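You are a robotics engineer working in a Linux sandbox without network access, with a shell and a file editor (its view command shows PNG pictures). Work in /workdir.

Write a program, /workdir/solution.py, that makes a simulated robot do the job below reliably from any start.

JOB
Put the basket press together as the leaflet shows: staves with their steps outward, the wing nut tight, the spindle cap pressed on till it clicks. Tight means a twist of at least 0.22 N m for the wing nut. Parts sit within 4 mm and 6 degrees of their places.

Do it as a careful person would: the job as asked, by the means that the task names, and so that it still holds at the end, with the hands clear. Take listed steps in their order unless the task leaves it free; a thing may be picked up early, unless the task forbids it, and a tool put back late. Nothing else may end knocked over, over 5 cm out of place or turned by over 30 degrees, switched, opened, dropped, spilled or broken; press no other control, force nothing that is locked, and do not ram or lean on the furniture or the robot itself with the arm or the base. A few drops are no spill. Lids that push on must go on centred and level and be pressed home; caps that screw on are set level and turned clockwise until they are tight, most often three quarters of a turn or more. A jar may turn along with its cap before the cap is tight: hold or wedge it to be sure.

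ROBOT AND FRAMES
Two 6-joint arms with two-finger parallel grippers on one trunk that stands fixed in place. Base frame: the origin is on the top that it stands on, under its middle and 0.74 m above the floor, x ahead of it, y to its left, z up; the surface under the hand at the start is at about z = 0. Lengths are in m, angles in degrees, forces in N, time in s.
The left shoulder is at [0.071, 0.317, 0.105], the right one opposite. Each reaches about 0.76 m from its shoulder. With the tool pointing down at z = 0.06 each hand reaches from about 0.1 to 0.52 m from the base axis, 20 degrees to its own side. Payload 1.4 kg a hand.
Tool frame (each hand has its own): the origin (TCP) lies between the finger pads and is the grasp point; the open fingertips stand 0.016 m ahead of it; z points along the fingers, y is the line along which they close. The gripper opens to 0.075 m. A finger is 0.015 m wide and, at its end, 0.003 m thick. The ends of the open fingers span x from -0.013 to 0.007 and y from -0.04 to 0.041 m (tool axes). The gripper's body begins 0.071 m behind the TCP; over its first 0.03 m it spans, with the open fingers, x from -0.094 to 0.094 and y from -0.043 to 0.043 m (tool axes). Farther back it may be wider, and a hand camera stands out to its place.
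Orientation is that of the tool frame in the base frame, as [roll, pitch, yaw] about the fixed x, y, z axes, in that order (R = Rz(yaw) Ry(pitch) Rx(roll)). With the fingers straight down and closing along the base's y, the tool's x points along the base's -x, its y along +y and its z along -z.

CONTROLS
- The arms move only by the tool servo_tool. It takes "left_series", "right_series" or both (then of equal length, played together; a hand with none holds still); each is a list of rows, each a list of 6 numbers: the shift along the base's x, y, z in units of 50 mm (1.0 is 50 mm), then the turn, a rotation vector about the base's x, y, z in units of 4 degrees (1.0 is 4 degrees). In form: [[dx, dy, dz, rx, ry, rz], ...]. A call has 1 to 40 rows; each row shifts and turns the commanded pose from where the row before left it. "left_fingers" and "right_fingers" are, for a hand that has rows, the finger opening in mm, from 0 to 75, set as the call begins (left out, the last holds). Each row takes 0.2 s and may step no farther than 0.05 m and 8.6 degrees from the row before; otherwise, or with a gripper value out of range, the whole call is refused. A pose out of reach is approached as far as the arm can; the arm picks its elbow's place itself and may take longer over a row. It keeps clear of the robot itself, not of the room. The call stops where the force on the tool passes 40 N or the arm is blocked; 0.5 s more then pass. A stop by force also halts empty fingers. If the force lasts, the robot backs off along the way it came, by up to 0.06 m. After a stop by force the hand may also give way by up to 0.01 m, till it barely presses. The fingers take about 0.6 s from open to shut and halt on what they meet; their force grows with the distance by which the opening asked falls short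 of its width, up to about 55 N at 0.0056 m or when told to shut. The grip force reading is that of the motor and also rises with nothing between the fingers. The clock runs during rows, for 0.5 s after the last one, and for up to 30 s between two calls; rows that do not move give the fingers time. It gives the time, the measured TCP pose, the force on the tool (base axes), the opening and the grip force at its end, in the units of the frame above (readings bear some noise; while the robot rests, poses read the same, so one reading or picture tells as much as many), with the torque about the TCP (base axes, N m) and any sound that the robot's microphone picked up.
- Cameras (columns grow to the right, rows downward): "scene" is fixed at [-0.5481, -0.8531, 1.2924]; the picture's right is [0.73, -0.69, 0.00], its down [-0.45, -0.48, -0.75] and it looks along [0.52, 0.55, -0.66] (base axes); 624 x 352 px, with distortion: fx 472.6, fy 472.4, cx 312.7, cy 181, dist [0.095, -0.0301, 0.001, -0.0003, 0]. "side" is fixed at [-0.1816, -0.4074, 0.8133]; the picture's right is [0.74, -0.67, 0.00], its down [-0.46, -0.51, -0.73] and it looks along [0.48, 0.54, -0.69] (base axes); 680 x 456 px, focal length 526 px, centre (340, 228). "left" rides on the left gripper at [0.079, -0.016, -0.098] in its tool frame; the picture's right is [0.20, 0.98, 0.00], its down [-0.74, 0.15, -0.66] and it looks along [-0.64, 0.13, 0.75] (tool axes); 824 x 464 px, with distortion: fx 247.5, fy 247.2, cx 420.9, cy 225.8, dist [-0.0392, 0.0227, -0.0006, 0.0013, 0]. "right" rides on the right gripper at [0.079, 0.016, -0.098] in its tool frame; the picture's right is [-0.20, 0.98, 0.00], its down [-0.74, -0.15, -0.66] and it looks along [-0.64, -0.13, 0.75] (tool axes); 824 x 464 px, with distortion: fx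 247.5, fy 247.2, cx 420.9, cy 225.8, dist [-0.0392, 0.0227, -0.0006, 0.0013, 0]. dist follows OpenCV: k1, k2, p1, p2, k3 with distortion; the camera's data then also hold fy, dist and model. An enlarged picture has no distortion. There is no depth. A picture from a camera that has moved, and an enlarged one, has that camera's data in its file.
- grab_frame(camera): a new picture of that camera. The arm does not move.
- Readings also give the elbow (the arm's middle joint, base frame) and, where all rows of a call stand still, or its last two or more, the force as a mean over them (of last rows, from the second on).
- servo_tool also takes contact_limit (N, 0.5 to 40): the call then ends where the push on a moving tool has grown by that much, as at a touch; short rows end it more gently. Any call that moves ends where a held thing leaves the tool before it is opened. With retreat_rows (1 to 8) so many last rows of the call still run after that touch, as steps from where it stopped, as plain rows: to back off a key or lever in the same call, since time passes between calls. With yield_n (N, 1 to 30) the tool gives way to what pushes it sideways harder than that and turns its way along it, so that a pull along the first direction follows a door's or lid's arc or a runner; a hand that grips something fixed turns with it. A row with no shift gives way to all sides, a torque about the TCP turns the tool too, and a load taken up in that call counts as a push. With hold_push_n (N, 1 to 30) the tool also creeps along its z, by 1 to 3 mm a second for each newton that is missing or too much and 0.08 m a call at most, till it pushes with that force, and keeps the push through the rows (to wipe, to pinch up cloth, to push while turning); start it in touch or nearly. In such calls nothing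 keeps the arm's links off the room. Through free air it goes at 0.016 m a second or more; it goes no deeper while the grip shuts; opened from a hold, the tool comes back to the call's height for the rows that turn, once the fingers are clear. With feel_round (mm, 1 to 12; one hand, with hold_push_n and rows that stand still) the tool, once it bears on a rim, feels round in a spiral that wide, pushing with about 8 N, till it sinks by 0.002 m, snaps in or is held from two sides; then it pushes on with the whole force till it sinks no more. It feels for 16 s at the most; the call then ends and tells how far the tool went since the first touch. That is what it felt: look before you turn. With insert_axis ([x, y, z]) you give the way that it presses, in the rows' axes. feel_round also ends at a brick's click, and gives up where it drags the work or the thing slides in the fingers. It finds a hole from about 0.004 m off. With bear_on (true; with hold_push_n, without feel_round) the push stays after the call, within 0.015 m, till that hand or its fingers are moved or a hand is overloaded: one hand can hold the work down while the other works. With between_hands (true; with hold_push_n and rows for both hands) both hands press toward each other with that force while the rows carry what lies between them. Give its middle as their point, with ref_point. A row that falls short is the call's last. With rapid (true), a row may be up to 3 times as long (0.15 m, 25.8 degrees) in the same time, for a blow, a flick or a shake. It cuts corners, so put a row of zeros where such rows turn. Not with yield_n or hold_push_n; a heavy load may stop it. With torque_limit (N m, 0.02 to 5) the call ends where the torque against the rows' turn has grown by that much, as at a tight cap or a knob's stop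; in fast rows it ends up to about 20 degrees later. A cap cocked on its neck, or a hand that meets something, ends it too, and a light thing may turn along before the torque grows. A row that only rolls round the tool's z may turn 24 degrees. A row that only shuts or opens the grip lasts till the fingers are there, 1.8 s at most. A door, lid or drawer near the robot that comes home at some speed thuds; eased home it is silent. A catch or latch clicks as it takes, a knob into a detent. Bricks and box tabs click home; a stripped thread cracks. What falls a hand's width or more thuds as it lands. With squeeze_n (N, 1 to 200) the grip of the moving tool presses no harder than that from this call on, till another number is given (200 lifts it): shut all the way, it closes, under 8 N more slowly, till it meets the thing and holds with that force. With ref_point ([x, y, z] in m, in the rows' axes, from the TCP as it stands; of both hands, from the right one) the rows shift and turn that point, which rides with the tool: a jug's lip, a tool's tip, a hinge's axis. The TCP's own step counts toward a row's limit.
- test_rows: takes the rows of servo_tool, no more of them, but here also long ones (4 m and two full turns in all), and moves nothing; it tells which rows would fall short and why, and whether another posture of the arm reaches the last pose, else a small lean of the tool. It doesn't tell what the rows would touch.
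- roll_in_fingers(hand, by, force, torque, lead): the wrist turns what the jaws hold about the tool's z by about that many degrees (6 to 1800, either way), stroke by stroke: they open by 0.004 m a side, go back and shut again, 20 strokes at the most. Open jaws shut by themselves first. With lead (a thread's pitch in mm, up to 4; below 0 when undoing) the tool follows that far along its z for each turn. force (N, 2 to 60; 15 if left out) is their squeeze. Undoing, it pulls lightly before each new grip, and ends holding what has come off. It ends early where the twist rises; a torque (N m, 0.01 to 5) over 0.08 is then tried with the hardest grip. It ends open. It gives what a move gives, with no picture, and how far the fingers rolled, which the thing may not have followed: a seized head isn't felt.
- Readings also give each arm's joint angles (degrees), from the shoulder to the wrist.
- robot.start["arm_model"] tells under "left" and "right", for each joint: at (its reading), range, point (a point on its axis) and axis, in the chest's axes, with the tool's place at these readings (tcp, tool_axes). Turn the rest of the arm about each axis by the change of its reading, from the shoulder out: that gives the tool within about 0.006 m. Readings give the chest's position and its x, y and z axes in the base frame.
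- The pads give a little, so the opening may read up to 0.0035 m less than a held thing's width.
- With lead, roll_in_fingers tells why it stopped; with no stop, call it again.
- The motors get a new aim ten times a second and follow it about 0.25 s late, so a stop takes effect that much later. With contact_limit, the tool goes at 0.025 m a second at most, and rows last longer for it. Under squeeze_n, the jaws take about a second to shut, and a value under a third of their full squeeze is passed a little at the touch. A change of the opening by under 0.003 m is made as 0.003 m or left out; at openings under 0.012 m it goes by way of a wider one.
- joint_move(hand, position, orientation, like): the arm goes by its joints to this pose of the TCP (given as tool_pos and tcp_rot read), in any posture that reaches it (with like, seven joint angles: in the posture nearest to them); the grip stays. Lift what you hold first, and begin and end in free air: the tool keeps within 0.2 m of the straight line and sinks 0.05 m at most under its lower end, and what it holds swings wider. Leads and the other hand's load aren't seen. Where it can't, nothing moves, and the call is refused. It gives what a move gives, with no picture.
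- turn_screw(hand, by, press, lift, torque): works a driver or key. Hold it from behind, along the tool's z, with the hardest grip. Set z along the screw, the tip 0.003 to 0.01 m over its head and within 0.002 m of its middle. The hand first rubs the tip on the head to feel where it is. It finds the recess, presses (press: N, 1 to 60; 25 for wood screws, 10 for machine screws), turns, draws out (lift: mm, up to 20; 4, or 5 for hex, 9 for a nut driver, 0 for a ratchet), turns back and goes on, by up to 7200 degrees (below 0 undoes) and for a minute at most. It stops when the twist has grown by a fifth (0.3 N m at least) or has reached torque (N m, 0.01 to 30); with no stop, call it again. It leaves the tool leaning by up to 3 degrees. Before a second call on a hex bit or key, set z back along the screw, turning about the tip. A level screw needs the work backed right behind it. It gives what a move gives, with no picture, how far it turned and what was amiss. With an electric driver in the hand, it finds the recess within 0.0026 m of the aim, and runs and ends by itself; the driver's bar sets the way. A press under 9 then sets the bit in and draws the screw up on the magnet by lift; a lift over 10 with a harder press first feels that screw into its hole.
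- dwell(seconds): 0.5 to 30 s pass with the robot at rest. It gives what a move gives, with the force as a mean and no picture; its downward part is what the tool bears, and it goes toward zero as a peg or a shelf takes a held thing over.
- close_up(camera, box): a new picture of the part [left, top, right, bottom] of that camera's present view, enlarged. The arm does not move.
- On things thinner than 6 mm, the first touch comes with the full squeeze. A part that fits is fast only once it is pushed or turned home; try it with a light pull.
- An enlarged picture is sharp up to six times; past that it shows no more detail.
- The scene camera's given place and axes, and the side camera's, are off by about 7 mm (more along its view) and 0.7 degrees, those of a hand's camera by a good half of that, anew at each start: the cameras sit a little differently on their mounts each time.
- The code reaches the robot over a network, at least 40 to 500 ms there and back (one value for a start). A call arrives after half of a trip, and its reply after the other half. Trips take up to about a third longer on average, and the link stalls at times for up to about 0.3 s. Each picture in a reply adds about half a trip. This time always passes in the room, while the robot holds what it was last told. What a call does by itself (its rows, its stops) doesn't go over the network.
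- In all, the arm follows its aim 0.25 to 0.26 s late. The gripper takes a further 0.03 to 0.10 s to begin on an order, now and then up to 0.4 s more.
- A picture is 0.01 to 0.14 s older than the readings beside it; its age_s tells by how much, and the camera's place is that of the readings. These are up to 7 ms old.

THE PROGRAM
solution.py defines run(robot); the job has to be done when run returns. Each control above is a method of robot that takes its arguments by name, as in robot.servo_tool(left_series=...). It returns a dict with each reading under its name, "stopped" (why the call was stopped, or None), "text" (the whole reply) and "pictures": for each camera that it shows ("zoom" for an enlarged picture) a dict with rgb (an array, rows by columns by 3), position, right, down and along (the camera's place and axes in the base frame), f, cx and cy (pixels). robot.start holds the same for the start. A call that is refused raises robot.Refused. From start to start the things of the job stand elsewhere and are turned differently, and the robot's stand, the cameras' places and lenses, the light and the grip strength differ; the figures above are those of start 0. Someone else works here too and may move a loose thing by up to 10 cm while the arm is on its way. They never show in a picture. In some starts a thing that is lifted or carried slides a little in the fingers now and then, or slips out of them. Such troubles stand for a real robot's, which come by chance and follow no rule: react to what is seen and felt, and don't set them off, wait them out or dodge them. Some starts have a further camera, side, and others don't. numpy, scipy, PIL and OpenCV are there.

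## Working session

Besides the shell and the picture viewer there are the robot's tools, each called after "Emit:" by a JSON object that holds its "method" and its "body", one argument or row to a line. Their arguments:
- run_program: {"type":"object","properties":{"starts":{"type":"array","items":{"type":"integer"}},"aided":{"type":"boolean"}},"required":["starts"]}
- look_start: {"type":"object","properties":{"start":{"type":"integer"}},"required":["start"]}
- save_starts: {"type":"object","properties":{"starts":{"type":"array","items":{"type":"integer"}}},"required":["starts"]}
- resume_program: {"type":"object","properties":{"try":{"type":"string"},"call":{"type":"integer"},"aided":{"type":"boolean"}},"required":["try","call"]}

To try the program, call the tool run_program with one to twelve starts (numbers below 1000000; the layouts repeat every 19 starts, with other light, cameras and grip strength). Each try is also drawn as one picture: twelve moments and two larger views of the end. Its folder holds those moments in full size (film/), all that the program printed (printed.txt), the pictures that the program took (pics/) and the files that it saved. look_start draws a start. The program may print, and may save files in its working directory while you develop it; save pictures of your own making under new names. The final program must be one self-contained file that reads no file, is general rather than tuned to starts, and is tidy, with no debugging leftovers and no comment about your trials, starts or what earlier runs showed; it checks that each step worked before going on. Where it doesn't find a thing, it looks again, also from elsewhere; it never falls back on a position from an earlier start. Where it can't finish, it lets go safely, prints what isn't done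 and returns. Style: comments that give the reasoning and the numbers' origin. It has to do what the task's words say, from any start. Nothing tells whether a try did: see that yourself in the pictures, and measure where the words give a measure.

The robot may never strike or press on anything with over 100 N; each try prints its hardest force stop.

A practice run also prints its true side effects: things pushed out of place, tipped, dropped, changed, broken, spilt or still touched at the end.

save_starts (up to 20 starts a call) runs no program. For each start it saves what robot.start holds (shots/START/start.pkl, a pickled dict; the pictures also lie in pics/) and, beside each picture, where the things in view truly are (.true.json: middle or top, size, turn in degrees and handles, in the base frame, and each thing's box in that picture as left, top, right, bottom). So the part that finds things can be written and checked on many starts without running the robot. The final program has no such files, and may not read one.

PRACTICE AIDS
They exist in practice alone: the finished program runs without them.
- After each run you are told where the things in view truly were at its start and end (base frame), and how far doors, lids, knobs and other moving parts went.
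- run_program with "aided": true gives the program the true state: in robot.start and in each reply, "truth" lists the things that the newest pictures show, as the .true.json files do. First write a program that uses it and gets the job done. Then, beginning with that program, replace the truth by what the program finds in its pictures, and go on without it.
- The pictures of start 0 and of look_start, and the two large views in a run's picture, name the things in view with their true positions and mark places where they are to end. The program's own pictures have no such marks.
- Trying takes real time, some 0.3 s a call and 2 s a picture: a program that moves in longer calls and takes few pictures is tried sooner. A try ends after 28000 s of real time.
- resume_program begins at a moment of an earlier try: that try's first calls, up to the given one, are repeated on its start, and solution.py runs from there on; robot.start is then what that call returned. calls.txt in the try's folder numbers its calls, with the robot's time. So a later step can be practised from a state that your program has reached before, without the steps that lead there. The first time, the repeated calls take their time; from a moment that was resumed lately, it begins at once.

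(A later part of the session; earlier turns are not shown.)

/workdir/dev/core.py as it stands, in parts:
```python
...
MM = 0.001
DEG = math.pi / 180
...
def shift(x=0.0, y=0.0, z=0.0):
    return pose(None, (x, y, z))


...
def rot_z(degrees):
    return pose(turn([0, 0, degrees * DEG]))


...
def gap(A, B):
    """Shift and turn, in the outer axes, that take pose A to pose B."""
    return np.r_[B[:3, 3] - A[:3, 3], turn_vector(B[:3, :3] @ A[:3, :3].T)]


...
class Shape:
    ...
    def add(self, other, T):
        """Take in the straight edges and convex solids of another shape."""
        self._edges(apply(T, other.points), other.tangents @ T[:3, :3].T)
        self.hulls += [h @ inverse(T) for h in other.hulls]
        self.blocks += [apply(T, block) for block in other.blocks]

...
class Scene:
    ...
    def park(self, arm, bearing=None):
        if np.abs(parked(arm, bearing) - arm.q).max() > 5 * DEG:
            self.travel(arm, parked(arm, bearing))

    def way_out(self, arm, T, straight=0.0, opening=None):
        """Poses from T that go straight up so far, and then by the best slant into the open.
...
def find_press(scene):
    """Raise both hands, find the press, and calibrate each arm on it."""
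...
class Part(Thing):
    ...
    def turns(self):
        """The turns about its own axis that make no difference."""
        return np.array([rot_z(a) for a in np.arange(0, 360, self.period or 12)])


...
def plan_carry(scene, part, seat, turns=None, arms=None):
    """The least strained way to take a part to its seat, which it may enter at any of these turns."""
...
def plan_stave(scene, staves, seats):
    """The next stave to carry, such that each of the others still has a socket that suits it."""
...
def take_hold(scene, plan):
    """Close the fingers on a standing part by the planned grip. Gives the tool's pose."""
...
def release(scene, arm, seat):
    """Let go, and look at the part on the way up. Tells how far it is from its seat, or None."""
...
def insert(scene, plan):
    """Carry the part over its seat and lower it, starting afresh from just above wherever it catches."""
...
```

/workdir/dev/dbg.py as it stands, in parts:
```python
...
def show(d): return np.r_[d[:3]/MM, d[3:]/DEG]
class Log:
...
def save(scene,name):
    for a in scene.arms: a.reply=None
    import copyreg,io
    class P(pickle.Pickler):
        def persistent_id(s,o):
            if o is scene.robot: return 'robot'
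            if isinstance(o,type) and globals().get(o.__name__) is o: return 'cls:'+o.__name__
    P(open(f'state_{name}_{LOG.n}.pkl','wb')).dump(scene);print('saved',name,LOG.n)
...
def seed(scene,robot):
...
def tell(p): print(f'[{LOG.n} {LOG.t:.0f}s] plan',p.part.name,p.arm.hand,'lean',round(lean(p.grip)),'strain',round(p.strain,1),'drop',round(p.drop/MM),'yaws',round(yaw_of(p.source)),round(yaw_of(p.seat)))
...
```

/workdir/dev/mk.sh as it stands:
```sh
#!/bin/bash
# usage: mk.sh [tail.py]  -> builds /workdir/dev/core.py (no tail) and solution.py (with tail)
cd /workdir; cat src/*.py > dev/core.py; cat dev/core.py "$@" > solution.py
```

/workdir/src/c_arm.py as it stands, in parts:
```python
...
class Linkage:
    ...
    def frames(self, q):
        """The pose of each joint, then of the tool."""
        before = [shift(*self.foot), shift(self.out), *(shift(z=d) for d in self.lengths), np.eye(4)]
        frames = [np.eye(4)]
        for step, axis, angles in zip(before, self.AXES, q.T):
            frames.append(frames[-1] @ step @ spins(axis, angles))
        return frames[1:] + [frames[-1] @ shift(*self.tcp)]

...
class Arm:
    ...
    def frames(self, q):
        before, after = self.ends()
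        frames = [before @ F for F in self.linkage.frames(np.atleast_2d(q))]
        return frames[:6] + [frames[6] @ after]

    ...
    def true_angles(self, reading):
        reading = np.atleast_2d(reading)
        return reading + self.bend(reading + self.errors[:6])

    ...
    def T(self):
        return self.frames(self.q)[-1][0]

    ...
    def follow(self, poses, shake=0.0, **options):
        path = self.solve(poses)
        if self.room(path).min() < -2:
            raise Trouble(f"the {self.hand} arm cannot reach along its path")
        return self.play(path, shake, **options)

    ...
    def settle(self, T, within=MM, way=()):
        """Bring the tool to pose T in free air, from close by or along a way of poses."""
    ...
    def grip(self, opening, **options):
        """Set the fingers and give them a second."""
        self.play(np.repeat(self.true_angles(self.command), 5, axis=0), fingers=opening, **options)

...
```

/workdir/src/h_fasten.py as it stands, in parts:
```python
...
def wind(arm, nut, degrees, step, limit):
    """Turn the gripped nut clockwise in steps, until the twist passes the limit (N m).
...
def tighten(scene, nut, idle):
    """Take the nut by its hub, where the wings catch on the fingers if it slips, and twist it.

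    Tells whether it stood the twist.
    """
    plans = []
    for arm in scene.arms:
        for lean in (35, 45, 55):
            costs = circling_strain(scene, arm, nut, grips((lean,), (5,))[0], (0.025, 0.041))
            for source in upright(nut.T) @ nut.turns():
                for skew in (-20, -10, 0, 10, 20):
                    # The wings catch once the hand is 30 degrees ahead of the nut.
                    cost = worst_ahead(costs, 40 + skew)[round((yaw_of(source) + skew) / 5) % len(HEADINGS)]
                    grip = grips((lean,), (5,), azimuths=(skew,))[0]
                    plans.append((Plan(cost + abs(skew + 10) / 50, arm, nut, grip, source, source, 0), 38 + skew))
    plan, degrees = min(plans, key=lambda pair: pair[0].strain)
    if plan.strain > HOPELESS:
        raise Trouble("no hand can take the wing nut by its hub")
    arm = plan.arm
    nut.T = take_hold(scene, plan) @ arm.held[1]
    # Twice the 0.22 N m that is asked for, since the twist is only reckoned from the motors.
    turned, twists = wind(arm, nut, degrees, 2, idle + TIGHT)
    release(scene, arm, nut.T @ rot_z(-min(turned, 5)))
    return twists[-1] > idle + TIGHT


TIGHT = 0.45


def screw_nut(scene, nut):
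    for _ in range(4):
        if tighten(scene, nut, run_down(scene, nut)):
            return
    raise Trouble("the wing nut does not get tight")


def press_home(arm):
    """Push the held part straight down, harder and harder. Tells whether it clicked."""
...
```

```bash
cd /workdir; python3 - <<'E'
p='/workdir/src/h_fasten.py';s=open(p).read()
s=s.replace('''    # Twice the 0.22 N m that is asked for, since the twist is only reckoned from the motors.
    turned, twists = wind(arm, nut, degrees, 2, idle + TIGHT)
    release(scene, arm, nut.T @ rot_z(-min(turned, 5)))
    return twists[-1] > idle + TIGHT


TIGHT = 0.45
''','''    # Well over the 0.22 N m that is asked for, since the twist is only reckoned from the motors.
    limit = idle + 0.55
    turned, twists = wind(arm, nut, degrees, 1.5, limit)
    release(scene, arm, nut.T @ rot_z(-min(turned, 5)))
    return twists[-1] > limit
''')
s=s.replace("once the hand is 30 degrees","once the hand is 25 degrees")
open(p,'w').write(s)
E
cat > dev/e15.py <<'E'
import traceback
def watch(robot):
    """log things that jump"""
    old=Log.__getattr__;last={}
    def ga(s,name):
        f=old(s,name)
        def g(**k):
            r=f(**k)
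            for t in r.get('truth',[]):
                if t['name']!='beech stave' and t['name'] not in HELD:
                    c=np.array(t['centre'])
                    if t['name'] in last and np.linalg.norm(c-last[t['name']])>.006: print(f'  [{s.n} {s.t:.0f}s] JUMP',t['name'],last[t['name']]*1000,c*1000,t['yaw'],t['tilt'])
                    last[t['name']]=c
            return r
        return g
    Log.__getattr__=ga
HELD=set()
def reseed(scene,robot):
    W=scene.press.T@shift(-.35,-.15);th={}
    for cam in('scene','side'):
        try:
            for t in robot.grab_frame(camera=cam)['truth']: th[(t['name'],tuple(t['centre']))]=t
        except robot.Refused: pass
    print('TRUTH',[(t['name'][-6:],t['centre'],t['yaw'],t['tilt']) for t in th.values()])
    S=[t for t in th.values() if t['name']=='beech stave' and t['centre'][2]<.06 and t['tilt']<8]
    for p in scene.parts:
        if p in scene.loose:
            p.T=None
            if S: t=S.pop();p.T=W@shift(*t['centre'][:2],.006)@rot_z(t['yaw']+90)@shift(-4.25*MM)
        elif p.name!='stave' and p.name not in scene.done:
            t=[t for t in th.values() if t['name']==p.name and t['tilt']<8 and t['foot_top_z'][0]<.003]
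            p.T=W@shift(*t[0]['centre'][:2])@rot_z(t[0]['yaw']) if t else None
    for t in th.values():
        if t['name']=='stave holder': scene.rack.T=W@shift(*t['centre'][:2])@rot_z(t['yaw'])
def bail(scene):
    for arm in scene.arms:
        try:
            arm.held=None;arm.grip(min(arm.opening+.012,.075));arm.follow(scene.way_out(arm,arm.T,.01));scene.park(arm)
        except Trouble: pass
def run(robot):
    global LOG
    watch(robot);LOG=robot=Log(robot)
    scene=Scene(robot);find_press(scene)
    for arm in scene.arms:
        R,S=map(np.array,zip(*arm.sightings));M=arm.frames(arm.true_angles(R))[-1]
        print(arm.hand,'rms',np.sqrt(np.mean([show(gap(a,b))**2 for a,b in zip(M,S)],0)),'err',arm.errors[:10]/DEG)
    seed(scene,robot)
    for arm in scene.arms: scene.park(arm)
    save(scene,'s0');P=scene.press.T;parts=scene.parts
    scene.loose=parts[1:9];scene.seats=[P@rot_z(45*k)@shift(.0475,0,.036) for k in range(8)];scene.done=set()
    Z={0:36,9:68,10:104,11:58,12:146,13:166.5,14:178.5};res=[]
    for n in range(15):
        for attempt in range(2):
            try:
                if 1<=n<=8:
                    L=[p for p in scene.loose if p.T is not None];plan=plan_stave(scene,L,scene.seats) if L else None
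                else: plan=None if parts[n].T is None else plan_carry(scene,parts[n],P@shift(z=Z[n]*MM)@rot_z(90),parts[0].turns() if n==13 else None)
                if plan is None: print('NO PLAN',n);res.append(f'noplan{n}');break
                tell(plan);top=take_hold(scene,plan);HELD.add(plan.part.name)
                way=scene.way_out(plan.arm,top,.02);plan.arm.settle(way[-1],8*MM,way)
                insert(scene,plan)
                if n==14: res.append(f'click {press_home(plan.arm)}')
                e=release(scene,plan.arm,plan.seat);print('  placed',None if e is None else show(e))
                if 1<=n<=8: scene.loose.remove(plan.part);scene.seats=[S for S in scene.seats if S is not plan.seat]
                scene.done.add(plan.part.name)
                if n==13: save(scene,'nuton');screw_nut(scene,plan.part);print('nut',show(gap(P,plan.part.T)))
                break
            except Exception as e:
                if not isinstance(e,Trouble): traceback.print_exc(file=__import__('sys').stdout)
                res.append(f'{n}:{str(e)[-25:]}');save(scene,'fail');bail(scene);reseed(scene,robot)
        save(scene,f's{n+1}')
    bail(scene)
    print('\n'*700,res)
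E
dev/mk.sh dev/dbg.py dev/e15.py
```

```text
(no output)
```

Emit:
{"method": "run_program", "body": {
  "starts": [1,2,3,4,5,6,7,8,9,10,14,17],
  "aided": true
}}

```text
start 1: the program crashed; ended at 2157 s after 975 calls; force stops 0; side effects: none; picture: runs/028_start1/film.png
truly, at the start (base frame, m): drain plate middle [0.246, -0.188, 0.011], turned -89.0 degrees; beech stave middle [0.335, 0.559, 0.053], turned 84.0 degrees; beech stave middle [0.329, 0.498, 0.053], turned 84.0 degrees; beech stave middle [0.322, 0.436, 0.053], turned 84.0 degrees; beech stave middle [0.316, 0.374, 0.053], turned 84.0 degrees; beech stave middle [0.412, 0.551, 0.053], turned -96.0 degrees; beech stave middle [0.405, 0.49, 0.053], turned -96.0 degrees; beech stave middle [0.399, 0.428, 0.053], turned -96.0 degrees; beech stave middle [0.392, 0.366, 0.053], turned -96.0 degrees; wide hoop middle [0.232, 0.025, 0.007], turned -110.0 degrees; narrow hoop middle [0.416, 0.005, 0.007], turned -111.0 degrees; press plate middle [0.387, -0.268, 0.044], turned -109.0 degrees; thrust collar middle [0.185, 0.211, 0.005], turned -54.0 degrees; wing nut middle [0.196, 0.33, 0.013], turned -121.0 degrees; spindle cap middle [0.132, 0.461, 0.011], turned -59.0 degrees; stave holder middle [0.364, 0.463, 0.01], turned -96.0 degrees
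truly, at the end (base frame, m): drain plate middle [0.35, 0.15, 0.047], turned 77.0 degrees; beech stave middle [0.35, 0.202, 0.083], turned 0.0 degrees; beech stave middle [0.313, 0.187, 0.083], turned 45.0 degrees; beech stave middle [0.402, 0.15, 0.084], turned -90.0 degrees; beech stave middle [0.387, 0.187, 0.083], turned -45.0 degrees; beech stave middle [0.387, 0.114, 0.084], turned -135.0 degrees; beech stave middle [0.35, 0.099, 0.084], turned -180.0 degrees; beech stave middle [0.298, 0.15, 0.084], turned 90.0 degrees; beech stave middle [0.314, 0.114, 0.084], turned 135.0 degrees; wide hoop middle [0.349, 0.15, 0.075], turned -90.0 degrees; narrow hoop middle [0.35, 0.152, 0.111], turned -89.0 degrees; press plate middle [0.35, 0.151, 0.102], turned -20.0 degrees; thrust collar middle [0.35, 0.151, 0.151], turned -30.0 degrees; wing nut middle [0.35, 0.15, 0.169], turned 139.0 degrees; spindle cap middle [0.132, 0.461, 0.011], turned -59.0 degrees; tea light middle [0.31, -0.59, 0.028], turned 153.0 degrees
  ~~~~~~~~~~~~~~~^^^^^^^^^^^^^^^^^^
  File "solution.py", line 948, in settle
    stopped = self.follow([*way] + [T] * (len(FADE) + 1), np.r_[np.ones(len(way)), FADE, 0])
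  File "solution.py", line 935, in follow
    return self.play(path, shake, **options)
           ~~~~~~~~~^^^^^^^^^^^^^^^^^^^^^^^^
  File "solution.py", line 897, in play
    self.take_readings(self.robot.servo_tool(**self.rows(commands[first:first + 40]), **options))
                       ~~~~~~~~~~~~~~~~~~~~~^^^^^^^^^^^^^^^^^^^^^^^^^^^^^^^^^^^^^^^^^^^^^^^^^^^^
  File "solution.py", line 1925, in g
    r=f(**k)
  File "solution.py", line 1838, in f
    r=getattr(s.r,name)(**k); s.n+=1; s.t=r.get('time_s',s.t); s.last=r
           ~~~~~~~~~~~~^^
Refused: row 1 steps farther than a row can; nothing moved

During handling of the above exception, another exception occurred:

Traceback (most recent call last):
  File "solution.py", line 1987, in run
    res.append(f'{n}:{str(e)[-25:]}');save(scene,'fail');bail(scene);reseed(scene,robot)
                                                         ~~~~^^^^^^^
  File "solution.py", line 1955, in bail
    arm.held=None;arm.grip(min(arm.opening+.012,.075));arm.follow(scene.way_out(arm,arm.T,.01));scene.park(arm)
                                                       ~~~~~~~~~~^^^^^^^^^^^^^^^^^^^^^^^^^^^^^^
  File "solution.py", line 935, in follow
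    return self.play(path, shake, **options)
           ~~~~~~~~~^^^^^^^^^^^^^^^^^^^^^^^^
  File "solution.py", line 897, in play
    self.take_readings(self.robot.servo_tool(**self.rows(commands[first:first + 40]), **options))
                       ~~~~~~~~~~~~~~~~~~~~~^^^^^^^^^^^^^^^^^^^^^^^^^^^^^^^^^^^^^^^^^^^^^^^^^^^^
  File "solution.py", line 1925, in g
    r=f(**k)
  File "solution.py", line 1838, in f
    r=getattr(s.r,name)(**k); s.n+=1; s.t=r.get('time_s',s.t); s.last=r
Refused: row 1 steps farther than a row can; nothing moved

start 2: the program ran to its end; ended at 2214 s after 1000 calls; force stops 0; side effects: none; picture: runs/028_start2/film.png
truly, at the start (base frame, m): drain plate middle [0.245, -0.253, 0.011], turned -66.0 degrees; beech stave middle [0.391, 0.466, 0.053], turned 89.0 degrees; beech stave middle [0.39, 0.404, 0.053], turned 89.0 degrees; beech stave middle [0.388, 0.342, 0.053], turned 89.0 degrees; beech stave middle [0.387, 0.28, 0.053], turned 89.0 degrees; beech stave middle [0.468, 0.464, 0.053], turned -91.0 degrees; beech stave middle [0.466, 0.402, 0.053], turned -91.0 degrees; beech stave middle [0.465, 0.34, 0.053], turned -91.0 degrees; beech stave middle [0.463, 0.278, 0.053], turned -91.0 degrees; wide hoop middle [0.192, -0.017, 0.007], turned -60.0 degrees; narrow hoop middle [0.417, -0.025, 0.007], turned -91.0 degrees; press plate middle [0.428, -0.22, 0.044], turned -115.0 degrees; thrust collar middle [0.221, 0.23, 0.005], turned -115.0 degrees; wing nut middle [0.234, 0.402, 0.013], turned -65.0 degrees; spindle cap middle [0.263, 0.532, 0.011], turned -104.0 degrees; tea light middle [0.41, -0.59, 0.028], turned 114.0 degrees
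truly, at the end (base frame, m): drain plate middle [0.245, -0.253, 0.011], turned -66.0 degrees; beech stave middle [0.35, 0.203, 0.083], turned 0.0 degrees; beech stave middle [0.313, 0.187, 0.083], turned 45.0 degrees; beech stave middle [0.402, 0.15, 0.083], turned -90.0 degrees; beech stave middle [0.35, 0.099, 0.084], turned 180.0 degrees; beech stave middle [0.313, 0.114, 0.084], turned 135.0 degrees; beech stave middle [0.298, 0.15, 0.084], turned 90.0 degrees; beech stave middle [0.387, 0.114, 0.084], turned -135.0 degrees; beech stave middle [0.387, 0.187, 0.083], turned -45.0 degrees; wide hoop middle [0.35, 0.151, 0.075], turned -90.0 degrees; narrow hoop middle [0.35, 0.151, 0.111], turned -89.0 degrees; press plate middle [0.35, 0.15, 0.095], turned -126.0 degrees; thrust collar middle [0.349, 0.15, 0.144], turned -114.0 degrees; wing nut middle [0.35, 0.15, 0.169], turned 150.0 degrees; spindle cap middle [0.35, 0.15, 0.189], turned -125.0 degrees; tea light middle [0.31, -0.59, 0.028], turned 153.0 degrees
 0.04  0.05 -0.02 -0.    0.04  0.03  0.06  0.03  0.01] 23.4
  wind 91 [-0.    0.06  0.05  0.06 -0.03  0.07  0.05 -0.01 -0.01  0.02] 57.4
  wind 92 [ 0.05  0.01  0.05  0.03  0.03  0.04  0.04  0.05  0.06 -0.02] 23.4
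  wind 91 [0.04 0.   0.03 0.03 0.06 0.05 0.   0.04 0.02 0.03] 57.4
  wind 92 [ 0.04  0.01  0.09 -0.03  0.02  0.06  0.04  0.04  0.09  0.03] 23.4
  wind 88 [0.08 0.02 0.07 0.05 0.02 0.05 0.04 0.05 0.04] 57.4
  wind 60 [-0.    0.01  0.12  0.17  0.23  0.44] 23.8
  gripped wing nut 23.9 [ 0.17 -0.83  0.13 -0.39 -0.02 -0.19]
  wind 18 [0.3  0.31 0.27 0.26 0.27 0.19 0.2  0.18 0.06 0.2  0.39 0.92] 23.8
nut [ -5.19   4.08 157.64  -0.01   1.06 -34.95]
saved s14 959
[959 2124s] plan spindle cap left lean 30 strain 0.9 drop 0 yaws -8 -30
  gripped spindle cap 16.5 [ 0.27  1.02 -0.01 -0.1   0.   -0.03]
  look 0.7 0.67 hand [-0.07  0.12 -0.01  0.   -0.07 -0.  ] load [ 1.33  0.62  0.39  0.23 -0.5   0.  ]
  error [ -4.84  -0.29 -17.56  -0.66   0.39   0.  ]
  look 0.74 0.81 hand [-0.33  0.16  0.32 -0.04 -0.03  0.01] load [-0.41 -0.04  0.25  0.18 -0.33  0.  ]
  error [ 0.48 -0.22 -0.09 -0.12  0.07  0.  ]
  look 0.74 0.82 hand [-0.39 -0.53  0.4   0.02 -0.04 -0.  ] load [-0.06  0.    0.03  0.01 -0.28 -0.  ]
  error [ 0.26  0.11 -0.7   0.01  0.21  0.  ]
  down 8.0 [ 0.11 -0.3  -0.32  0.03 -0.12 -0.1 ] [-0.5 -0.2  0.9]
  down 16.0 [ 0.57 -1.01  1.31 -0.06 -0.29 -0.1 ] [-0.4  0.4 -0.6]
  down 18.3 [ 0.48 -1.21  3.4  -0.28 -0.51 -0.05] [-0.4  1.1  0.8]
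  left -0.4
  press 3 [-0.5 -0.3  2.5] False
  press 6 [ 0.6 -0.6  7.1] False
  press 9 [1.  0.3 7.8] False
  press 12 [0.5 0.6 9.9] False
  [986] text: heard: snap
  press 15 [-1.6  0.7 13. ] True
  placed [-0.94 -0.06 -0.66  0.02 -0.32 -0.  ]
saved s15 992




























































































































































































































































































































































































































































































































































































































































































































 ['0:nnot reach along its path', '0:nnot reach along its path', 'click True']

start 3: the program ran to its end; ended at 1795 s after 670 calls; force stops 0; side effects: none; picture: runs/028_start3/film.png
truly, at the start (base frame, m): drain plate middle [0.21, -0.143, 0.011], turned -97.0 degrees; beech stave middle [0.387, 0.44, 0.053], turned 104.0 degrees; beech stave middle [0.402, 0.38, 0.053], turned 104.0 degrees; beech stave middle [0.417, 0.32, 0.053], turned 104.0 degrees; beech stave middle [0.432, 0.26, 0.053], turned 104.0 degrees; beech stave middle [0.462, 0.459, 0.053], turned -76.0 degrees; beech stave middle [0.477, 0.398, 0.053], turned -76.0 degrees; beech stave middle [0.491, 0.338, 0.053], turned -76.0 degrees; beech stave middle [0.506, 0.278, 0.053], turned -76.0 degrees; wide hoop middle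 [0.216, 0.024, 0.007], turned -68.0 degrees; narrow hoop middle [0.483, -0.076, 0.007], turned -103.0 degrees; press plate middle [0.422, -0.238, 0.044], turned -100.0 degrees; thrust collar middle [0.236, 0.326, 0.005], turned -106.0 degrees; wing nut middle [0.146, 0.322, 0.013], turned -86.0 degrees; spindle cap middle [0.164, 0.401, 0.011], turned -79.0 degrees; tea light middle [0.41, -0.59, 0.028], turned 114.0 degrees
truly, at the end (base frame, m): drain plate middle [0.35, 0.15, 0.047], turned 76.0 degrees; beech stave middle [0.402, 0.15, 0.084], turned -90.0 degrees; beech stave middle [0.35, 0.203, 0.083], turned 0.0 degrees; beech stave middle [0.387, 0.114, 0.084], turned -135.0 degrees; beech stave middle [0.313, 0.113, 0.084], turned 135.0 degrees; beech stave middle [0.298, 0.15, 0.084], turned 90.0 degrees; beech stave middle [0.35, 0.098, 0.084], turned -180.0 degrees; beech stave middle [0.387, 0.187, 0.084], turned -45.0 degrees; beech stave middle [0.313, 0.188, 0.083], turned 45.0 degrees; wide hoop middle [0.349, 0.151, 0.075], turned -90.0 degrees; narrow hoop middle [0.483, -0.076, 0.007], turned -103.0 degrees; press plate middle [0.351, 0.15, 0.102], turned -19.0 degrees; thrust collar middle [0.35, 0.15, 0.151], turned 139.0 degrees; wing nut middle [0.35, 0.15, 0.178], turned -100.0 degrees; spindle cap middle [0.35, 0.15, 0.192], turned 139.0 degrees; tea light middle [0.31, -0.59, 0.028], turned 153.0 degrees
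 0.075], -90.0, 0), ('w hoop', [0.483, -0.076, 0.007], -103.0, 0), (' plate', [0.351, 0.15, 0.102], -19.0, 0), ('collar', [0.35, 0.15, 0.151], 139.0, 0), ('ng nut', [0.35, 0.15, 0.178], -100.0, 0), ('le cap', [0.164, 0.401, 0.011], -79.0, 0), (' light', [0.31, -0.59, 0.028], 153.0, 0)]
saved s14 621
[621 1680s] plan spindle cap left lean 30 strain 1.0 drop 0 yaws 113 -30
  gripped spindle cap 16.7 [-0.48  0.45  0.89  0.16 -0.23  0.21]
  look 0.75 0.38 hand [-0.34  0.68 -0.36 -0.11 -0.1   0.02] load [ 0.22  0.6  -0.53  0.36 -0.76  0.  ]
  error [  0.9   -6.01 -20.45   0.16   0.37   0.  ]
  look 0.74 0.3 hand [-0.22 -0.41  0.23  0.04 -0.03 -0.01] load [-0.32 -0.01  0.13  0.11  0.26  0.  ]
  error [ 1.29  0.91  0.36 -0.13 -0.45 -0.  ]
  look 0.74 0.28 hand [-0.1  -0.33  0.11 -0.15  0.01  0.04] load [ 0.08  0.   -0.05 -0.11 -0.03 -0.  ]
  error [ 0.36 -0.86 -0.09 -0.09 -0.03 -0.  ]
  look 0.73 0.3 hand [-0.31 -0.97  0.33 -0.01 -0.02  0.01] load [-0.01  0.02 -0.02  0.24  0.28  0.  ]
  error [ 0.32  1.4  -0.59 -0.24 -0.11 -0.  ]
  down 8.0 [-0.02 -0.64 -0.5  -0.13 -0.02  0.05] [-0.2 -0.4 -0.6]
  down 16.0 [ 0.38  0.09  3.42 -0.29 -0.5  -0.  ] [-0.2  0.   1.4]
  down 18.3 [-0.26 -0.7   5.79 -0.54 -0.93 -0.11] [0.3 0.4 0.7]
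  left 2.0
  press 3 [-0.3  0.2  2.3] False
  press 6 [0.9 1.2 5.7] False
  press 9 [0.9 0.4 8.9] False
  press 12 [ 0.4  0.5 11.1] False
  press 15 [ 0.1  0.1 15.1] False
  press 18 [ 0.8 -0.3 17.9] False
  press 21 [ 1.1 -0.4 20.8] False
  press 24 [ 1.  -1.4 22.3] False
  press 27 [-0.1 -0.1 22.5] False
  press 30 [-0.4 -0.1 25.2] False
  press 33 [ 0.9 -1.4 30.3] False
  press 36 [ 1.3 -0.4 32.6] False
  placed [ 0.04 -0.11  1.8   0.13  0.29 -0.  ]
saved s15 664




























































































































































































































































































































































































































































































































































































































































































































 ['noplan10', '13:thing beside the wing nut', '13:s not go down to its seat', 'click False']

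start 4: the program ran to its end; ended at 2309 s after 1068 calls; force stops 0; side effects: none; picture: runs/028_start4/film.png
truly, at the start (base frame, m): drain plate middle [0.281, -0.267, 0.011], turned -61.0 degrees; beech stave middle [0.378, 0.505, 0.053], turned 97.0 degrees; beech stave middle [0.385, 0.444, 0.053], turned 97.0 degrees; beech stave middle [0.393, 0.382, 0.053], turned 97.0 degrees; beech stave middle [0.401, 0.321, 0.053], turned 97.0 degrees; beech stave middle [0.454, 0.515, 0.053], turned -83.0 degrees; beech stave middle [0.462, 0.453, 0.053], turned -83.0 degrees; beech stave middle [0.469, 0.392, 0.053], turned -83.0 degrees; beech stave middle [0.476, 0.33, 0.054], turned -83.0 degrees; wide hoop middle [0.217, 0.047, 0.007], turned -74.0 degrees; narrow hoop middle [0.408, -0.018, 0.007], turned -57.0 degrees; press plate middle [0.454, -0.232, 0.044], turned -80.0 degrees; thrust collar middle [0.272, 0.365, 0.005], turned -55.0 degrees; wing nut middle [0.158, 0.354, 0.013], turned -108.0 degrees; spindle cap middle [0.303, 0.432, 0.011], turned -81.0 degrees; tea light middle [0.41, -0.59, 0.028], turned 114.0 degrees
truly, at the end (base frame, m): drain plate middle [0.35, 0.15, 0.047], turned 27.0 degrees; beech stave middle [0.313, 0.187, 0.083], turned 45.0 degrees; beech stave middle [0.35, 0.203, 0.083], turned 0.0 degrees; beech stave middle [0.402, 0.15, 0.083], turned -90.0 degrees; beech stave middle [0.298, 0.15, 0.084], turned 90.0 degrees; beech stave middle [0.35, 0.099, 0.084], turned 180.0 degrees; beech stave middle [0.314, 0.114, 0.084], turned 135.0 degrees; beech stave middle [0.387, 0.114, 0.084], turned -135.0 degrees; beech stave middle [0.387, 0.187, 0.083], turned -45.0 degrees; wide hoop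 middle [0.35, 0.151, 0.075], turned -90.0 degrees; narrow hoop middle [0.351, 0.151, 0.111], turned -89.0 degrees; press plate middle [0.35, 0.151, 0.102], turned -70.0 degrees; thrust collar middle [0.351, 0.149, 0.151], turned -90.0 degrees; wing nut middle [0.35, 0.15, 0.169], turned 16.0 degrees; spindle cap middle [0.35, 0.15, 0.189], turned -65.0 degrees; tea light middle [0.31, -0.59, 0.028], turned 153.0 degrees
0.01 -0.01  0.07 -0.04  0.  ] 57.5
  wind 95 [0.06 0.03 0.11 0.08 0.02 0.07 0.01 0.03 0.07 0.01] 23.2
  wind 87 [0.08 0.04 0.07 0.09 0.03 0.07 0.06 0.04 0.03] 57.5
  wind 95 [ 0.05  0.1   0.04 -0.01  0.03  0.1   0.03  0.    0.03 -0.05] 23.2
  wind 86 [-0.03  0.04  0.04 -0.04 -0.01  0.04 -0.02  0.13  0.03] 57.5
  wind 10 [0.28] 23.5
  gripped wing nut 23.8 [-0.21 -0.86 -0.37 -0.23  0.2  -0.07]
  wind 26 [ 0.21  0.37  0.37  0.39  0.3   0.26  0.25  0.34  0.07 -0.03  0.14  0.11  0.19  0.35  0.37  0.4   0.61] 23.5
nut [ -1.67  -0.11 156.43  -0.37   0.14  16.12]
saved s14 1028
[1028 2229s] plan spindle cap left lean 30 strain 0.9 drop 0 yaws -33 -18
  gripped spindle cap 16.5 [-0.28  0.02 -0.31  0.04 -0.15  0.12]
  look 0.67 0.68 hand [-0.17  0.18 -0.22 -0.07 -0.11  0.02] load [ 0.19  0.54  0.3   0.35 -0.63 -0.  ]
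  error [ -1.55  -3.02 -23.11  -0.33   1.14  -0.  ]
  look 0.7 0.84 hand [-0.09 -0.16  0.09 -0.01 -0.01  0.  ] load [-0.31 -0.11  0.19 -0.22 -0.35 -0.  ]
  error [ 0.53  0.4   0.32  0.41  0.35 -0.  ]
  look 0.69 0.83 hand [-0.15 -0.59  0.15  0.02 -0.01 -0.  ] load [-0.06  0.01 -0.01  0.1   0.44  0.  ]
  error [ 1.15  0.29 -0.14 -0.18 -0.58  0.  ]
  look 0.7 0.83 hand [-0.12 -0.57  0.13  0.04 -0.01 -0.01] load [ 0.01 -0.   -0.01 -0.05 -0.23 -0.  ]
  error [ 0.14 -0.01  0.94  0.08  0.21  0.  ]
  down 8.0 [ 1.3   0.01  2.02 -0.08 -0.2   0.1 ] [ 0.9 -0.6  0.7]
  down 16.0 [ 0.82 -0.29  1.39 -0.08 -0.2   0.1 ] [-0.4 -0.1  0.9]
  down 19.5 [ 0.61 -0.27  4.69 -0.55 -0.71 -0.01] [-0.5  0.3  0.8]
  left -0.3
  press 3 [ 0.5 -0.6  3.2] False
  press 6 [-0.1  0.4  4.1] False
  press 9 [-0.4  0.6  7.4] False
  press 12 [ 1.4 -0.6 10.9] False
  [1054] text: heard: snap
  press 15 [-1.5 -0.2 14.5] True
  placed [-0.49 -0.14 -0.6  -0.02 -0.02 -0.  ]
saved s15 1060




























































































































































































































































































































































































































































































































































































































































































































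 ['click True']

start 5: the program crashed; ended at 2007 s after 985 calls; force stops 0; side effects: none; picture: runs/028_start5/film.png
truly, at the start (base frame, m): drain plate middle [0.244, -0.221, 0.011], turned -77.0 degrees; beech stave middle [0.326, 0.456, 0.053], turned 101.0 degrees; beech stave middle [0.338, 0.395, 0.053], turned 101.0 degrees; beech stave middle [0.349, 0.334, 0.053], turned 101.0 degrees; beech stave middle [0.361, 0.273, 0.053], turned 101.0 degrees; beech stave middle [0.402, 0.47, 0.053], turned -79.0 degrees; beech stave middle [0.413, 0.409, 0.053], turned -79.0 degrees; beech stave middle [0.424, 0.348, 0.053], turned -79.0 degrees; beech stave middle [0.436, 0.288, 0.053], turned -79.0 degrees; wide hoop middle [0.162, 0.012, 0.007], turned -104.0 degrees; narrow hoop middle [0.381, -0.057, 0.007], turned -117.0 degrees; press plate middle [0.416, -0.264, 0.044], turned -106.0 degrees; thrust collar middle [0.259, 0.332, 0.005], turned -99.0 degrees; wing nut middle [0.198, 0.398, 0.013], turned -81.0 degrees; spindle cap middle [0.323, 0.539, 0.011], turned -78.0 degrees; tea light middle [0.41, -0.59, 0.028], turned 114.0 degrees
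truly, at the end (base frame, m): drain plate middle [0.35, 0.15, 0.047], turned 90.0 degrees; beech stave middle [0.314, 0.187, 0.084], turned 45.0 degrees; beech stave middle [0.35, 0.202, 0.084], turned 0.0 degrees; beech stave middle [0.387, 0.114, 0.084], turned -135.0 degrees; beech stave middle [0.35, 0.099, 0.084], turned 180.0 degrees; beech stave middle [0.314, 0.114, 0.084], turned 135.0 degrees; beech stave middle [0.298, 0.15, 0.084], turned 91.0 degrees; beech stave middle [0.402, 0.15, 0.084], turned -90.0 degrees; beech stave middle [0.387, 0.186, 0.084], turned -45.0 degrees; wide hoop middle [0.162, 0.012, 0.007], turned -104.0 degrees; narrow hoop middle [0.351, 0.152, 0.111], turned -89.0 degrees; press plate middle [0.35, 0.151, 0.102], turned -21.0 degrees; thrust collar middle [0.35, 0.151, 0.151], turned -78.0 degrees; wing nut middle [0.35, 0.15, 0.169], turned 137.0 degrees; spindle cap middle [0.323, 0.539, 0.011], turned -78.0 degrees; stave holder middle [0.381, 0.372, 0.01], turned -79.0 degrees
  ~~~~~~~~~~~~~~~^^^^^^^^^^^^^^^^^^
  File "solution.py", line 948, in settle
    stopped = self.follow([*way] + [T] * (len(FADE) + 1), np.r_[np.ones(len(way)), FADE, 0])
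  File "solution.py", line 935, in follow
    return self.play(path, shake, **options)
           ~~~~~~~~~^^^^^^^^^^^^^^^^^^^^^^^^
  File "solution.py", line 897, in play
    self.take_readings(self.robot.servo_tool(**self.rows(commands[first:first + 40]), **options))
                       ~~~~~~~~~~~~~~~~~~~~~^^^^^^^^^^^^^^^^^^^^^^^^^^^^^^^^^^^^^^^^^^^^^^^^^^^^
  File "solution.py", line 1925, in g
    r=f(**k)
  File "solution.py", line 1838, in f
    r=getattr(s.r,name)(**k); s.n+=1; s.t=r.get('time_s',s.t); s.last=r
           ~~~~~~~~~~~~^^
Refused: row 1 steps farther than a row can; nothing moved

During handling of the above exception, another exception occurred:

Traceback (most recent call last):
  File "solution.py", line 1987, in run
    res.append(f'{n}:{str(e)[-25:]}');save(scene,'fail');bail(scene);reseed(scene,robot)
                                                         ~~~~^^^^^^^
  File "solution.py", line 1955, in bail
    arm.held=None;arm.grip(min(arm.opening+.012,.075));arm.follow(scene.way_out(arm,arm.T,.01));scene.park(arm)
                                                       ~~~~~~~~~~^^^^^^^^^^^^^^^^^^^^^^^^^^^^^^
  File "solution.py", line 935, in follow
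    return self.play(path, shake, **options)
           ~~~~~~~~~^^^^^^^^^^^^^^^^^^^^^^^^
  File "solution.py", line 897, in play
    self.take_readings(self.robot.servo_tool(**self.rows(commands[first:first + 40]), **options))
                       ~~~~~~~~~~~~~~~~~~~~~^^^^^^^^^^^^^^^^^^^^^^^^^^^^^^^^^^^^^^^^^^^^^^^^^^^^
  File "solution.py", line 1925, in g
    r=f(**k)
  File "solution.py", line 1838, in f
    r=getattr(s.r,name)(**k); s.n+=1; s.t=r.get('time_s',s.t); s.last=r
Refused: row 1 steps farther than a row can; nothing moved

start 6: the program ran to its end; ended at 2533 s after 1005 calls; force stops 1, the hardest at 47 N; side effects: none; picture: runs/028_start6/film.png
truly, at the start (base frame, m): drain plate middle [0.159, -0.215, 0.011], turned -98.0 degrees; beech stave middle [0.416, 0.466, 0.053], turned 82.0 degrees; beech stave middle [0.407, 0.405, 0.053], turned 82.0 degrees; beech stave middle [0.398, 0.343, 0.053], turned 82.0 degrees; beech stave middle [0.39, 0.282, 0.053], turned 82.0 degrees; beech stave middle [0.491, 0.456, 0.053], turned -98.0 degrees; beech stave middle [0.483, 0.394, 0.053], turned -98.0 degrees; beech stave middle [0.474, 0.333, 0.053], turned -98.0 degrees; beech stave middle [0.466, 0.271, 0.053], turned -98.0 degrees; wide hoop middle [0.181, -0.066, 0.007], turned -89.0 degrees; narrow hoop middle [0.395, -0.014, 0.007], turned -82.0 degrees; press plate middle [0.441, -0.225, 0.044], turned -69.0 degrees; thrust collar middle [0.327, 0.378, 0.005], turned -75.0 degrees; wing nut middle [0.19, 0.346, 0.013], turned -117.0 degrees; spindle cap middle [0.185, 0.43, 0.011], turned -53.0 degrees; tea light middle [0.41, -0.59, 0.028], turned 114.0 degrees
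truly, at the end (base frame, m): beech stave middle [0.35, 0.201, 0.084], turned 0.0 degrees; beech stave middle [0.387, 0.187, 0.083], turned -45.0 degrees; beech stave middle [0.403, 0.15, 0.083], turned -90.0 degrees; beech stave middle [0.285, -0.047, 0.007], turned -3.0 degrees; beech stave middle [0.314, 0.114, 0.084], turned 135.0 degrees; beech stave middle [0.299, 0.15, 0.084], turned 90.0 degrees; beech stave middle [0.374, 0.146, 0.066], turned -178.0 degrees; beech stave middle [0.35, 0.099, 0.084], turned 179.0 degrees; wide hoop middle [0.351, 0.149, 0.079], turned -92.0 degrees; narrow hoop middle [0.351, 0.151, 0.111], turned -89.0 degrees; press plate middle [0.35, 0.15, 0.129], turned -79.0 degrees; thrust collar middle [0.352, 0.149, 0.178], turned -63.0 degrees; wing nut middle [0.325, 0.237, 0.013], turned 166.0 degrees; spindle cap middle [0.41, 0.115, 0.045], turned 37.0 degrees; tea light middle [0.31, -0.59, 0.028], turned 153.0 degrees; stave holder middle [0.44, 0.369, 0.01], turned -97.0 degrees
2 -0.45  2.81 -0.25 -0.44 -0.18] [ 0.3 -0.4  0.5]
  down 16.0 [ 0.2  -0.05 10.27 -1.07 -1.82 -0.08] [-0.3 -0.4  2.6]
  feel [ 1.3  -0.74  6.98 -0.78 -1.28 -0.23] [-0.2 -0.6  2.2]
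  feel [ 1.59 -1.32  6.93 -0.84 -1.49 -0.38] [0.1 0.  2.1]
  feel [ 2.31 -1.04  6.85 -0.65 -1.38 -0.22] [-0.7  0.   1. ]
  left 8.7
  [989] TROUBLE the spindle cap does not go down to its seat
saved fail 989
TRUTH [(' stave', [0.35, 0.201, 0.084], 0.0, 2), (' stave', [0.387, 0.187, 0.083], -45.0, 1), (' stave', [0.403, 0.15, 0.083], -90.0, 1), (' stave', [0.285, -0.047, 0.007], -3.0, 96), (' stave', [0.314, 0.114, 0.084], 135.0, 1), (' stave', [0.299, 0.15, 0.084], 90.0, 2), (' stave', [0.374, 0.146, 0.066], -178.0, 100), (' stave', [0.35, 0.099, 0.084], 179.0, 1), ('e hoop', [0.351, 0.149, 0.079], -92.0, 4), ('w hoop', [0.351, 0.151, 0.111], -89.0, 0), (' plate', [0.35, 0.15, 0.129], -79.0, 1), ('collar', [0.352, 0.149, 0.178], -63.0, 1), ('ng nut', [0.325, 0.237, 0.013], 166.0, 90), ('le cap', [0.41, 0.115, 0.045], 37.0, 88), (' light', [0.31, -0.59, 0.028], 153.0, 0), ('holder', [0.44, 0.369, 0.01], -97.0, 0)]
NO PLAN 14
saved s15 999
  [1001 2530s] JUMP tea light [ 310. -590.   28.] [ 360. -590.   28.] -122.0 0
  [1002 2532s] JUMP tea light [ 360. -590.   28.] [ 310. -590.   28.] 153.0 0
  [1002 2532s] JUMP tea light [ 310. -590.   28.] [ 360. -590.   28.] -122.0 0
  [1003 2533s] JUMP tea light [ 360. -590.   28.] [ 310. -590.   28.] 153.0 0




























































































































































































































































































































































































































































































































































































































































































































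 ['6:s not go down to its seat', '6: a row can; nothing moved', '7: a row can; nothing moved', 'noplan7', 'noplan8', '9:s not go down to its seat', '9:s not go down to its seat', '11:s not go down to its seat', 'noplan11', '12:s not go down to its seat', 'noplan12', '13:e is now the measured one', 'noplan13', '14:s not go down to its seat', 'noplan14']

start 7: the program ran to its end; ended at 1729 s after 699 calls; force stops 1, the hardest at 44 N; side effects: none; picture: runs/028_start7/film.png
truly, at the start (base frame, m): drain plate middle [0.139, -0.143, 0.011], turned -100.0 degrees; beech stave middle [0.337, 0.455, 0.053], turned 89.0 degrees; beech stave middle [0.337, 0.393, 0.053], turned 89.0 degrees; beech stave middle [0.335, 0.331, 0.053], turned 89.0 degrees; beech stave middle [0.334, 0.269, 0.053], turned 89.0 degrees; beech stave middle [0.415, 0.454, 0.053], turned -91.0 degrees; beech stave middle [0.413, 0.392, 0.053], turned -91.0 degrees; beech stave middle [0.412, 0.33, 0.053], turned -91.0 degrees; beech stave middle [0.411, 0.268, 0.053], turned -91.0 degrees; wide hoop middle [0.24, 0.003, 0.007], turned -94.0 degrees; narrow hoop middle [0.412, -0.01, 0.007], turned -101.0 degrees; press plate middle [0.357, -0.239, 0.044], turned -92.0 degrees; thrust collar middle [0.122, 0.225, 0.005], turned -50.0 degrees; wing nut middle [0.152, 0.293, 0.013], turned -92.0 degrees; spindle cap middle [0.375, 0.528, 0.011], turned -52.0 degrees; tea light middle [0.41, -0.59, 0.028], turned 114.0 degrees
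truly, at the end (base frame, m): beech stave middle [0.402, 0.15, 0.083], turned -90.0 degrees; beech stave middle [0.35, 0.202, 0.083], turned 0.0 degrees; beech stave middle [0.313, 0.114, 0.084], turned 135.0 degrees; beech stave middle [0.143, 0.176, 0.008], turned -81.0 degrees; beech stave middle [0.35, 0.098, 0.084], turned 180.0 degrees; beech stave middle [0.298, 0.15, 0.084], turned 90.0 degrees; beech stave middle [0.213, 0.177, 0.007], turned 161.0 degrees; beech stave middle [0.387, 0.187, 0.083], turned -45.0 degrees; wide hoop middle [0.351, 0.151, 0.075], turned -89.0 degrees; narrow hoop middle [0.351, 0.151, 0.111], turned -99.0 degrees; press plate middle [0.351, 0.15, 0.102], turned -19.0 degrees; thrust collar middle [0.122, 0.225, 0.005], turned -50.0 degrees; wing nut middle [0.152, 0.293, 0.013], turned -92.0 degrees; spindle cap middle [0.35, 0.15, 0.189], turned -149.0 degrees; stave holder middle [0.374, 0.362, 0.01], turned -91.0 degrees; tea light middle [0.31, -0.59, 0.028], turned 153.0 degrees

  gripped spindle cap 16.9 [-1.14  0.27 -1.38  0.02  0.22  0.31]
  look 0.66 0.61 hand [ 0.1   1.15  0.07  0.   -0.12 -0.  ] load [ 0.75  0.71  1.69  0.78 -1.02 -0.  ]
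  error [ -4.68  -2.67 -16.92  -0.29   0.65   0.  ]
  look 0.68 0.6 hand [ 0.21  0.35 -0.21  0.2  -0.01 -0.05] load [-0.34 -0.12  0.2  -0.23 -0.21 -0.  ]
  error [ 2.26  0.68 -0.16  0.33 -0.2   0.  ]
  look 0.68 0.63 hand [ 0.15 -0.   -0.15  0.13 -0.01 -0.03] load [ 0.03 -0.01  0.   -0.05 -0.42 -0.  ]
  error [ 0.84  0.37 -0.81  0.28  0.45  0.  ]
  look 0.69 0.63 hand [ 0.27  0.64 -0.27  0.19  0.   -0.05] load [ 0.01  0.01 -0.03 -0.18  0.1  -0.  ]
  error [-0.62  0.27  0.06  0.21 -0.11 -0.  ]
  down 8.0 [ 0.22 -0.89  0.39  0.09 -0.09  0.09] [-1.3  0.4 -1.3]
  down 16.0 [ 0.36 -0.43  1.91 -0.06 -0.47  0.13] [0.6 0.1 1.2]
  down 18.7 [ 0.15 -0.52  4.41 -0.2  -0.98  0.03] [0.1 0.7 3. ]
  left 0.2
  press 3 [0.6 0.5 3.4] False
  press 6 [1.7 1.2 7.1] False
  press 9 [-0.8  0.4  8.7] False
  press 12 [-0.3 -0.4 11.6] False
  press 15 [-0.1  0.2 14.5] False
  press 18 [-0.2  0.2 16.8] False
  [685] text: heard: snap
  press 21 [ 0.3  0.1 19.8] True
  placed [-0.63 -0.67 -0.47  0.24 -0.24  0.  ]
saved s15 691
  [693 1722s] JUMP tea light [ 310. -590.   28.] [ 360. -590.   28.] -122.0 0
  [694 1722s] JUMP tea light [ 360. -590.   28.] [ 310. -590.   28.] 153.0 0
  [694 1722s] JUMP tea light [ 310. -590.   28.] [ 360. -590.   28.] -122.0 0
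  [695 1725s] JUMP tea light [ 360. -590.   28.] [ 310. -590.   28.] 153.0 0




























































































































































































































































































































































































































































































































































































































































































































 ['4:s not go down to its seat', '4: a row can; nothing moved', '5: a row can; nothing moved', 'noplan7', 'noplan8', '10:s not go down to its seat', 'noplan10', '12: beside the thrust collar', '12: beside the thrust collar', '13:thing beside the wing nut', '13:thing beside the wing nut', 'click True']

start 8: the program crashed; ended at 1686 s after 646 calls; force stops 0; side effects: pressoir collar is still touched; picture: runs/028_start8/film.png
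truly, at the start (base frame, m): drain plate middle [0.305, -0.211, 0.011], turned -69.0 degrees; beech stave middle [0.395, 0.56, 0.053], turned 73.0 degrees; beech stave middle [0.377, 0.501, 0.053], turned 73.0 degrees; beech stave middle [0.36, 0.441, 0.053], turned 73.0 degrees; beech stave middle [0.342, 0.382, 0.053], turned 73.0 degrees; beech stave middle [0.468, 0.538, 0.053], turned -107.0 degrees; beech stave middle [0.451, 0.479, 0.053], turned -107.0 degrees; beech stave middle [0.433, 0.42, 0.053], turned -107.0 degrees; beech stave middle [0.415, 0.36, 0.053], turned -107.0 degrees; wide hoop middle [0.227, -0.041, 0.007], turned -92.0 degrees; narrow hoop middle [0.369, -0.064, 0.007], turned -89.0 degrees; press plate middle [0.437, -0.213, 0.044], turned -65.0 degrees; thrust collar middle [0.243, 0.333, 0.005], turned -102.0 degrees; wing nut middle [0.158, 0.275, 0.013], turned -67.0 degrees; spindle cap middle [0.15, 0.492, 0.011], turned -65.0 degrees; stave holder middle [0.405, 0.46, 0.01], turned -107.0 degrees
truly, at the end (base frame, m): drain plate middle [0.35, 0.15, 0.047], turned -60.0 degrees; beech stave middle [0.313, 0.187, 0.083], turned 45.0 degrees; beech stave middle [0.387, 0.187, 0.083], turned -45.0 degrees; beech stave middle [0.35, 0.203, 0.083], turned 0.0 degrees; beech stave middle [0.402, 0.15, 0.084], turned -91.0 degrees; beech stave middle [0.386, 0.114, 0.084], turned -135.0 degrees; beech stave middle [0.35, 0.099, 0.084], turned -180.0 degrees; beech stave middle [0.298, 0.15, 0.083], turned 90.0 degrees; beech stave middle [0.314, 0.114, 0.084], turned 135.0 degrees; wide hoop middle [0.35, 0.151, 0.075], turned -90.0 degrees; narrow hoop middle [0.35, 0.152, 0.111], turned -90.0 degrees; press plate middle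 [0.351, 0.15, 0.102], turned -52.0 degrees; thrust collar middle [0.351, 0.153, 0.231], turned -90.0 degrees; wing nut middle [0.158, 0.275, 0.013], turned -67.0 degrees; spindle cap middle [0.15, 0.492, 0.011], turned -65.0 degrees; stave holder middle [0.404, 0.46, 0.01], turned -106.0 degrees
ine(arm.T @ held), below]))
  File "solution.py", line 996, in picture
    box = [int(k) for k in (*(middle - half), *(middle + half))]
           ~~~^^^
ValueError: cannot convert float NaN to integer

During handling of the above exception, another exception occurred:

Traceback (most recent call last):
  File "solution.py", line 1987, in run
    res.append(f'{n}:{str(e)[-25:]}');save(scene,'fail');bail(scene);reseed(scene,robot)
                                                         ~~~~^^^^^^^
  File "solution.py", line 1955, in bail
    arm.held=None;arm.grip(min(arm.opening+.012,.075));arm.follow(scene.way_out(arm,arm.T,.01));scene.park(arm)
                  ~~~~~~~~^^^^^^^^^^^^^^^^^^^^^^^^^^^^
  File "solution.py", line 957, in grip
    self.play(np.repeat(self.true_angles(self.command), 5, axis=0), fingers=opening, **options)
    ~~~~~~~~~^^^^^^^^^^^^^^^^^^^^^^^^^^^^^^^^^^^^^^^^^^^^^^^^^^^^^^^^^^^^^^^^^^^^^^^^^^^^^^^^^^
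  File "solution.py", line 897, in play
    self.take_readings(self.robot.servo_tool(**self.rows(commands[first:first + 40]), **options))
                                               ~~~~~~~~~^^^^^^^^^^^^^^^^^^^^^^^^^^^^
  File "solution.py", line 886, in rows
    steps = [gap(A, B) / ([0.05] * 3 + [4 * DEG] * 3) for A, B in zip(poses, poses[1:])]
             ~~~^^^^^^
  File "solution.py", line 101, in gap
    return np.r_[B[:3, 3] - A[:3, 3], turn_vector(B[:3, :3] @ A[:3, :3].T)]
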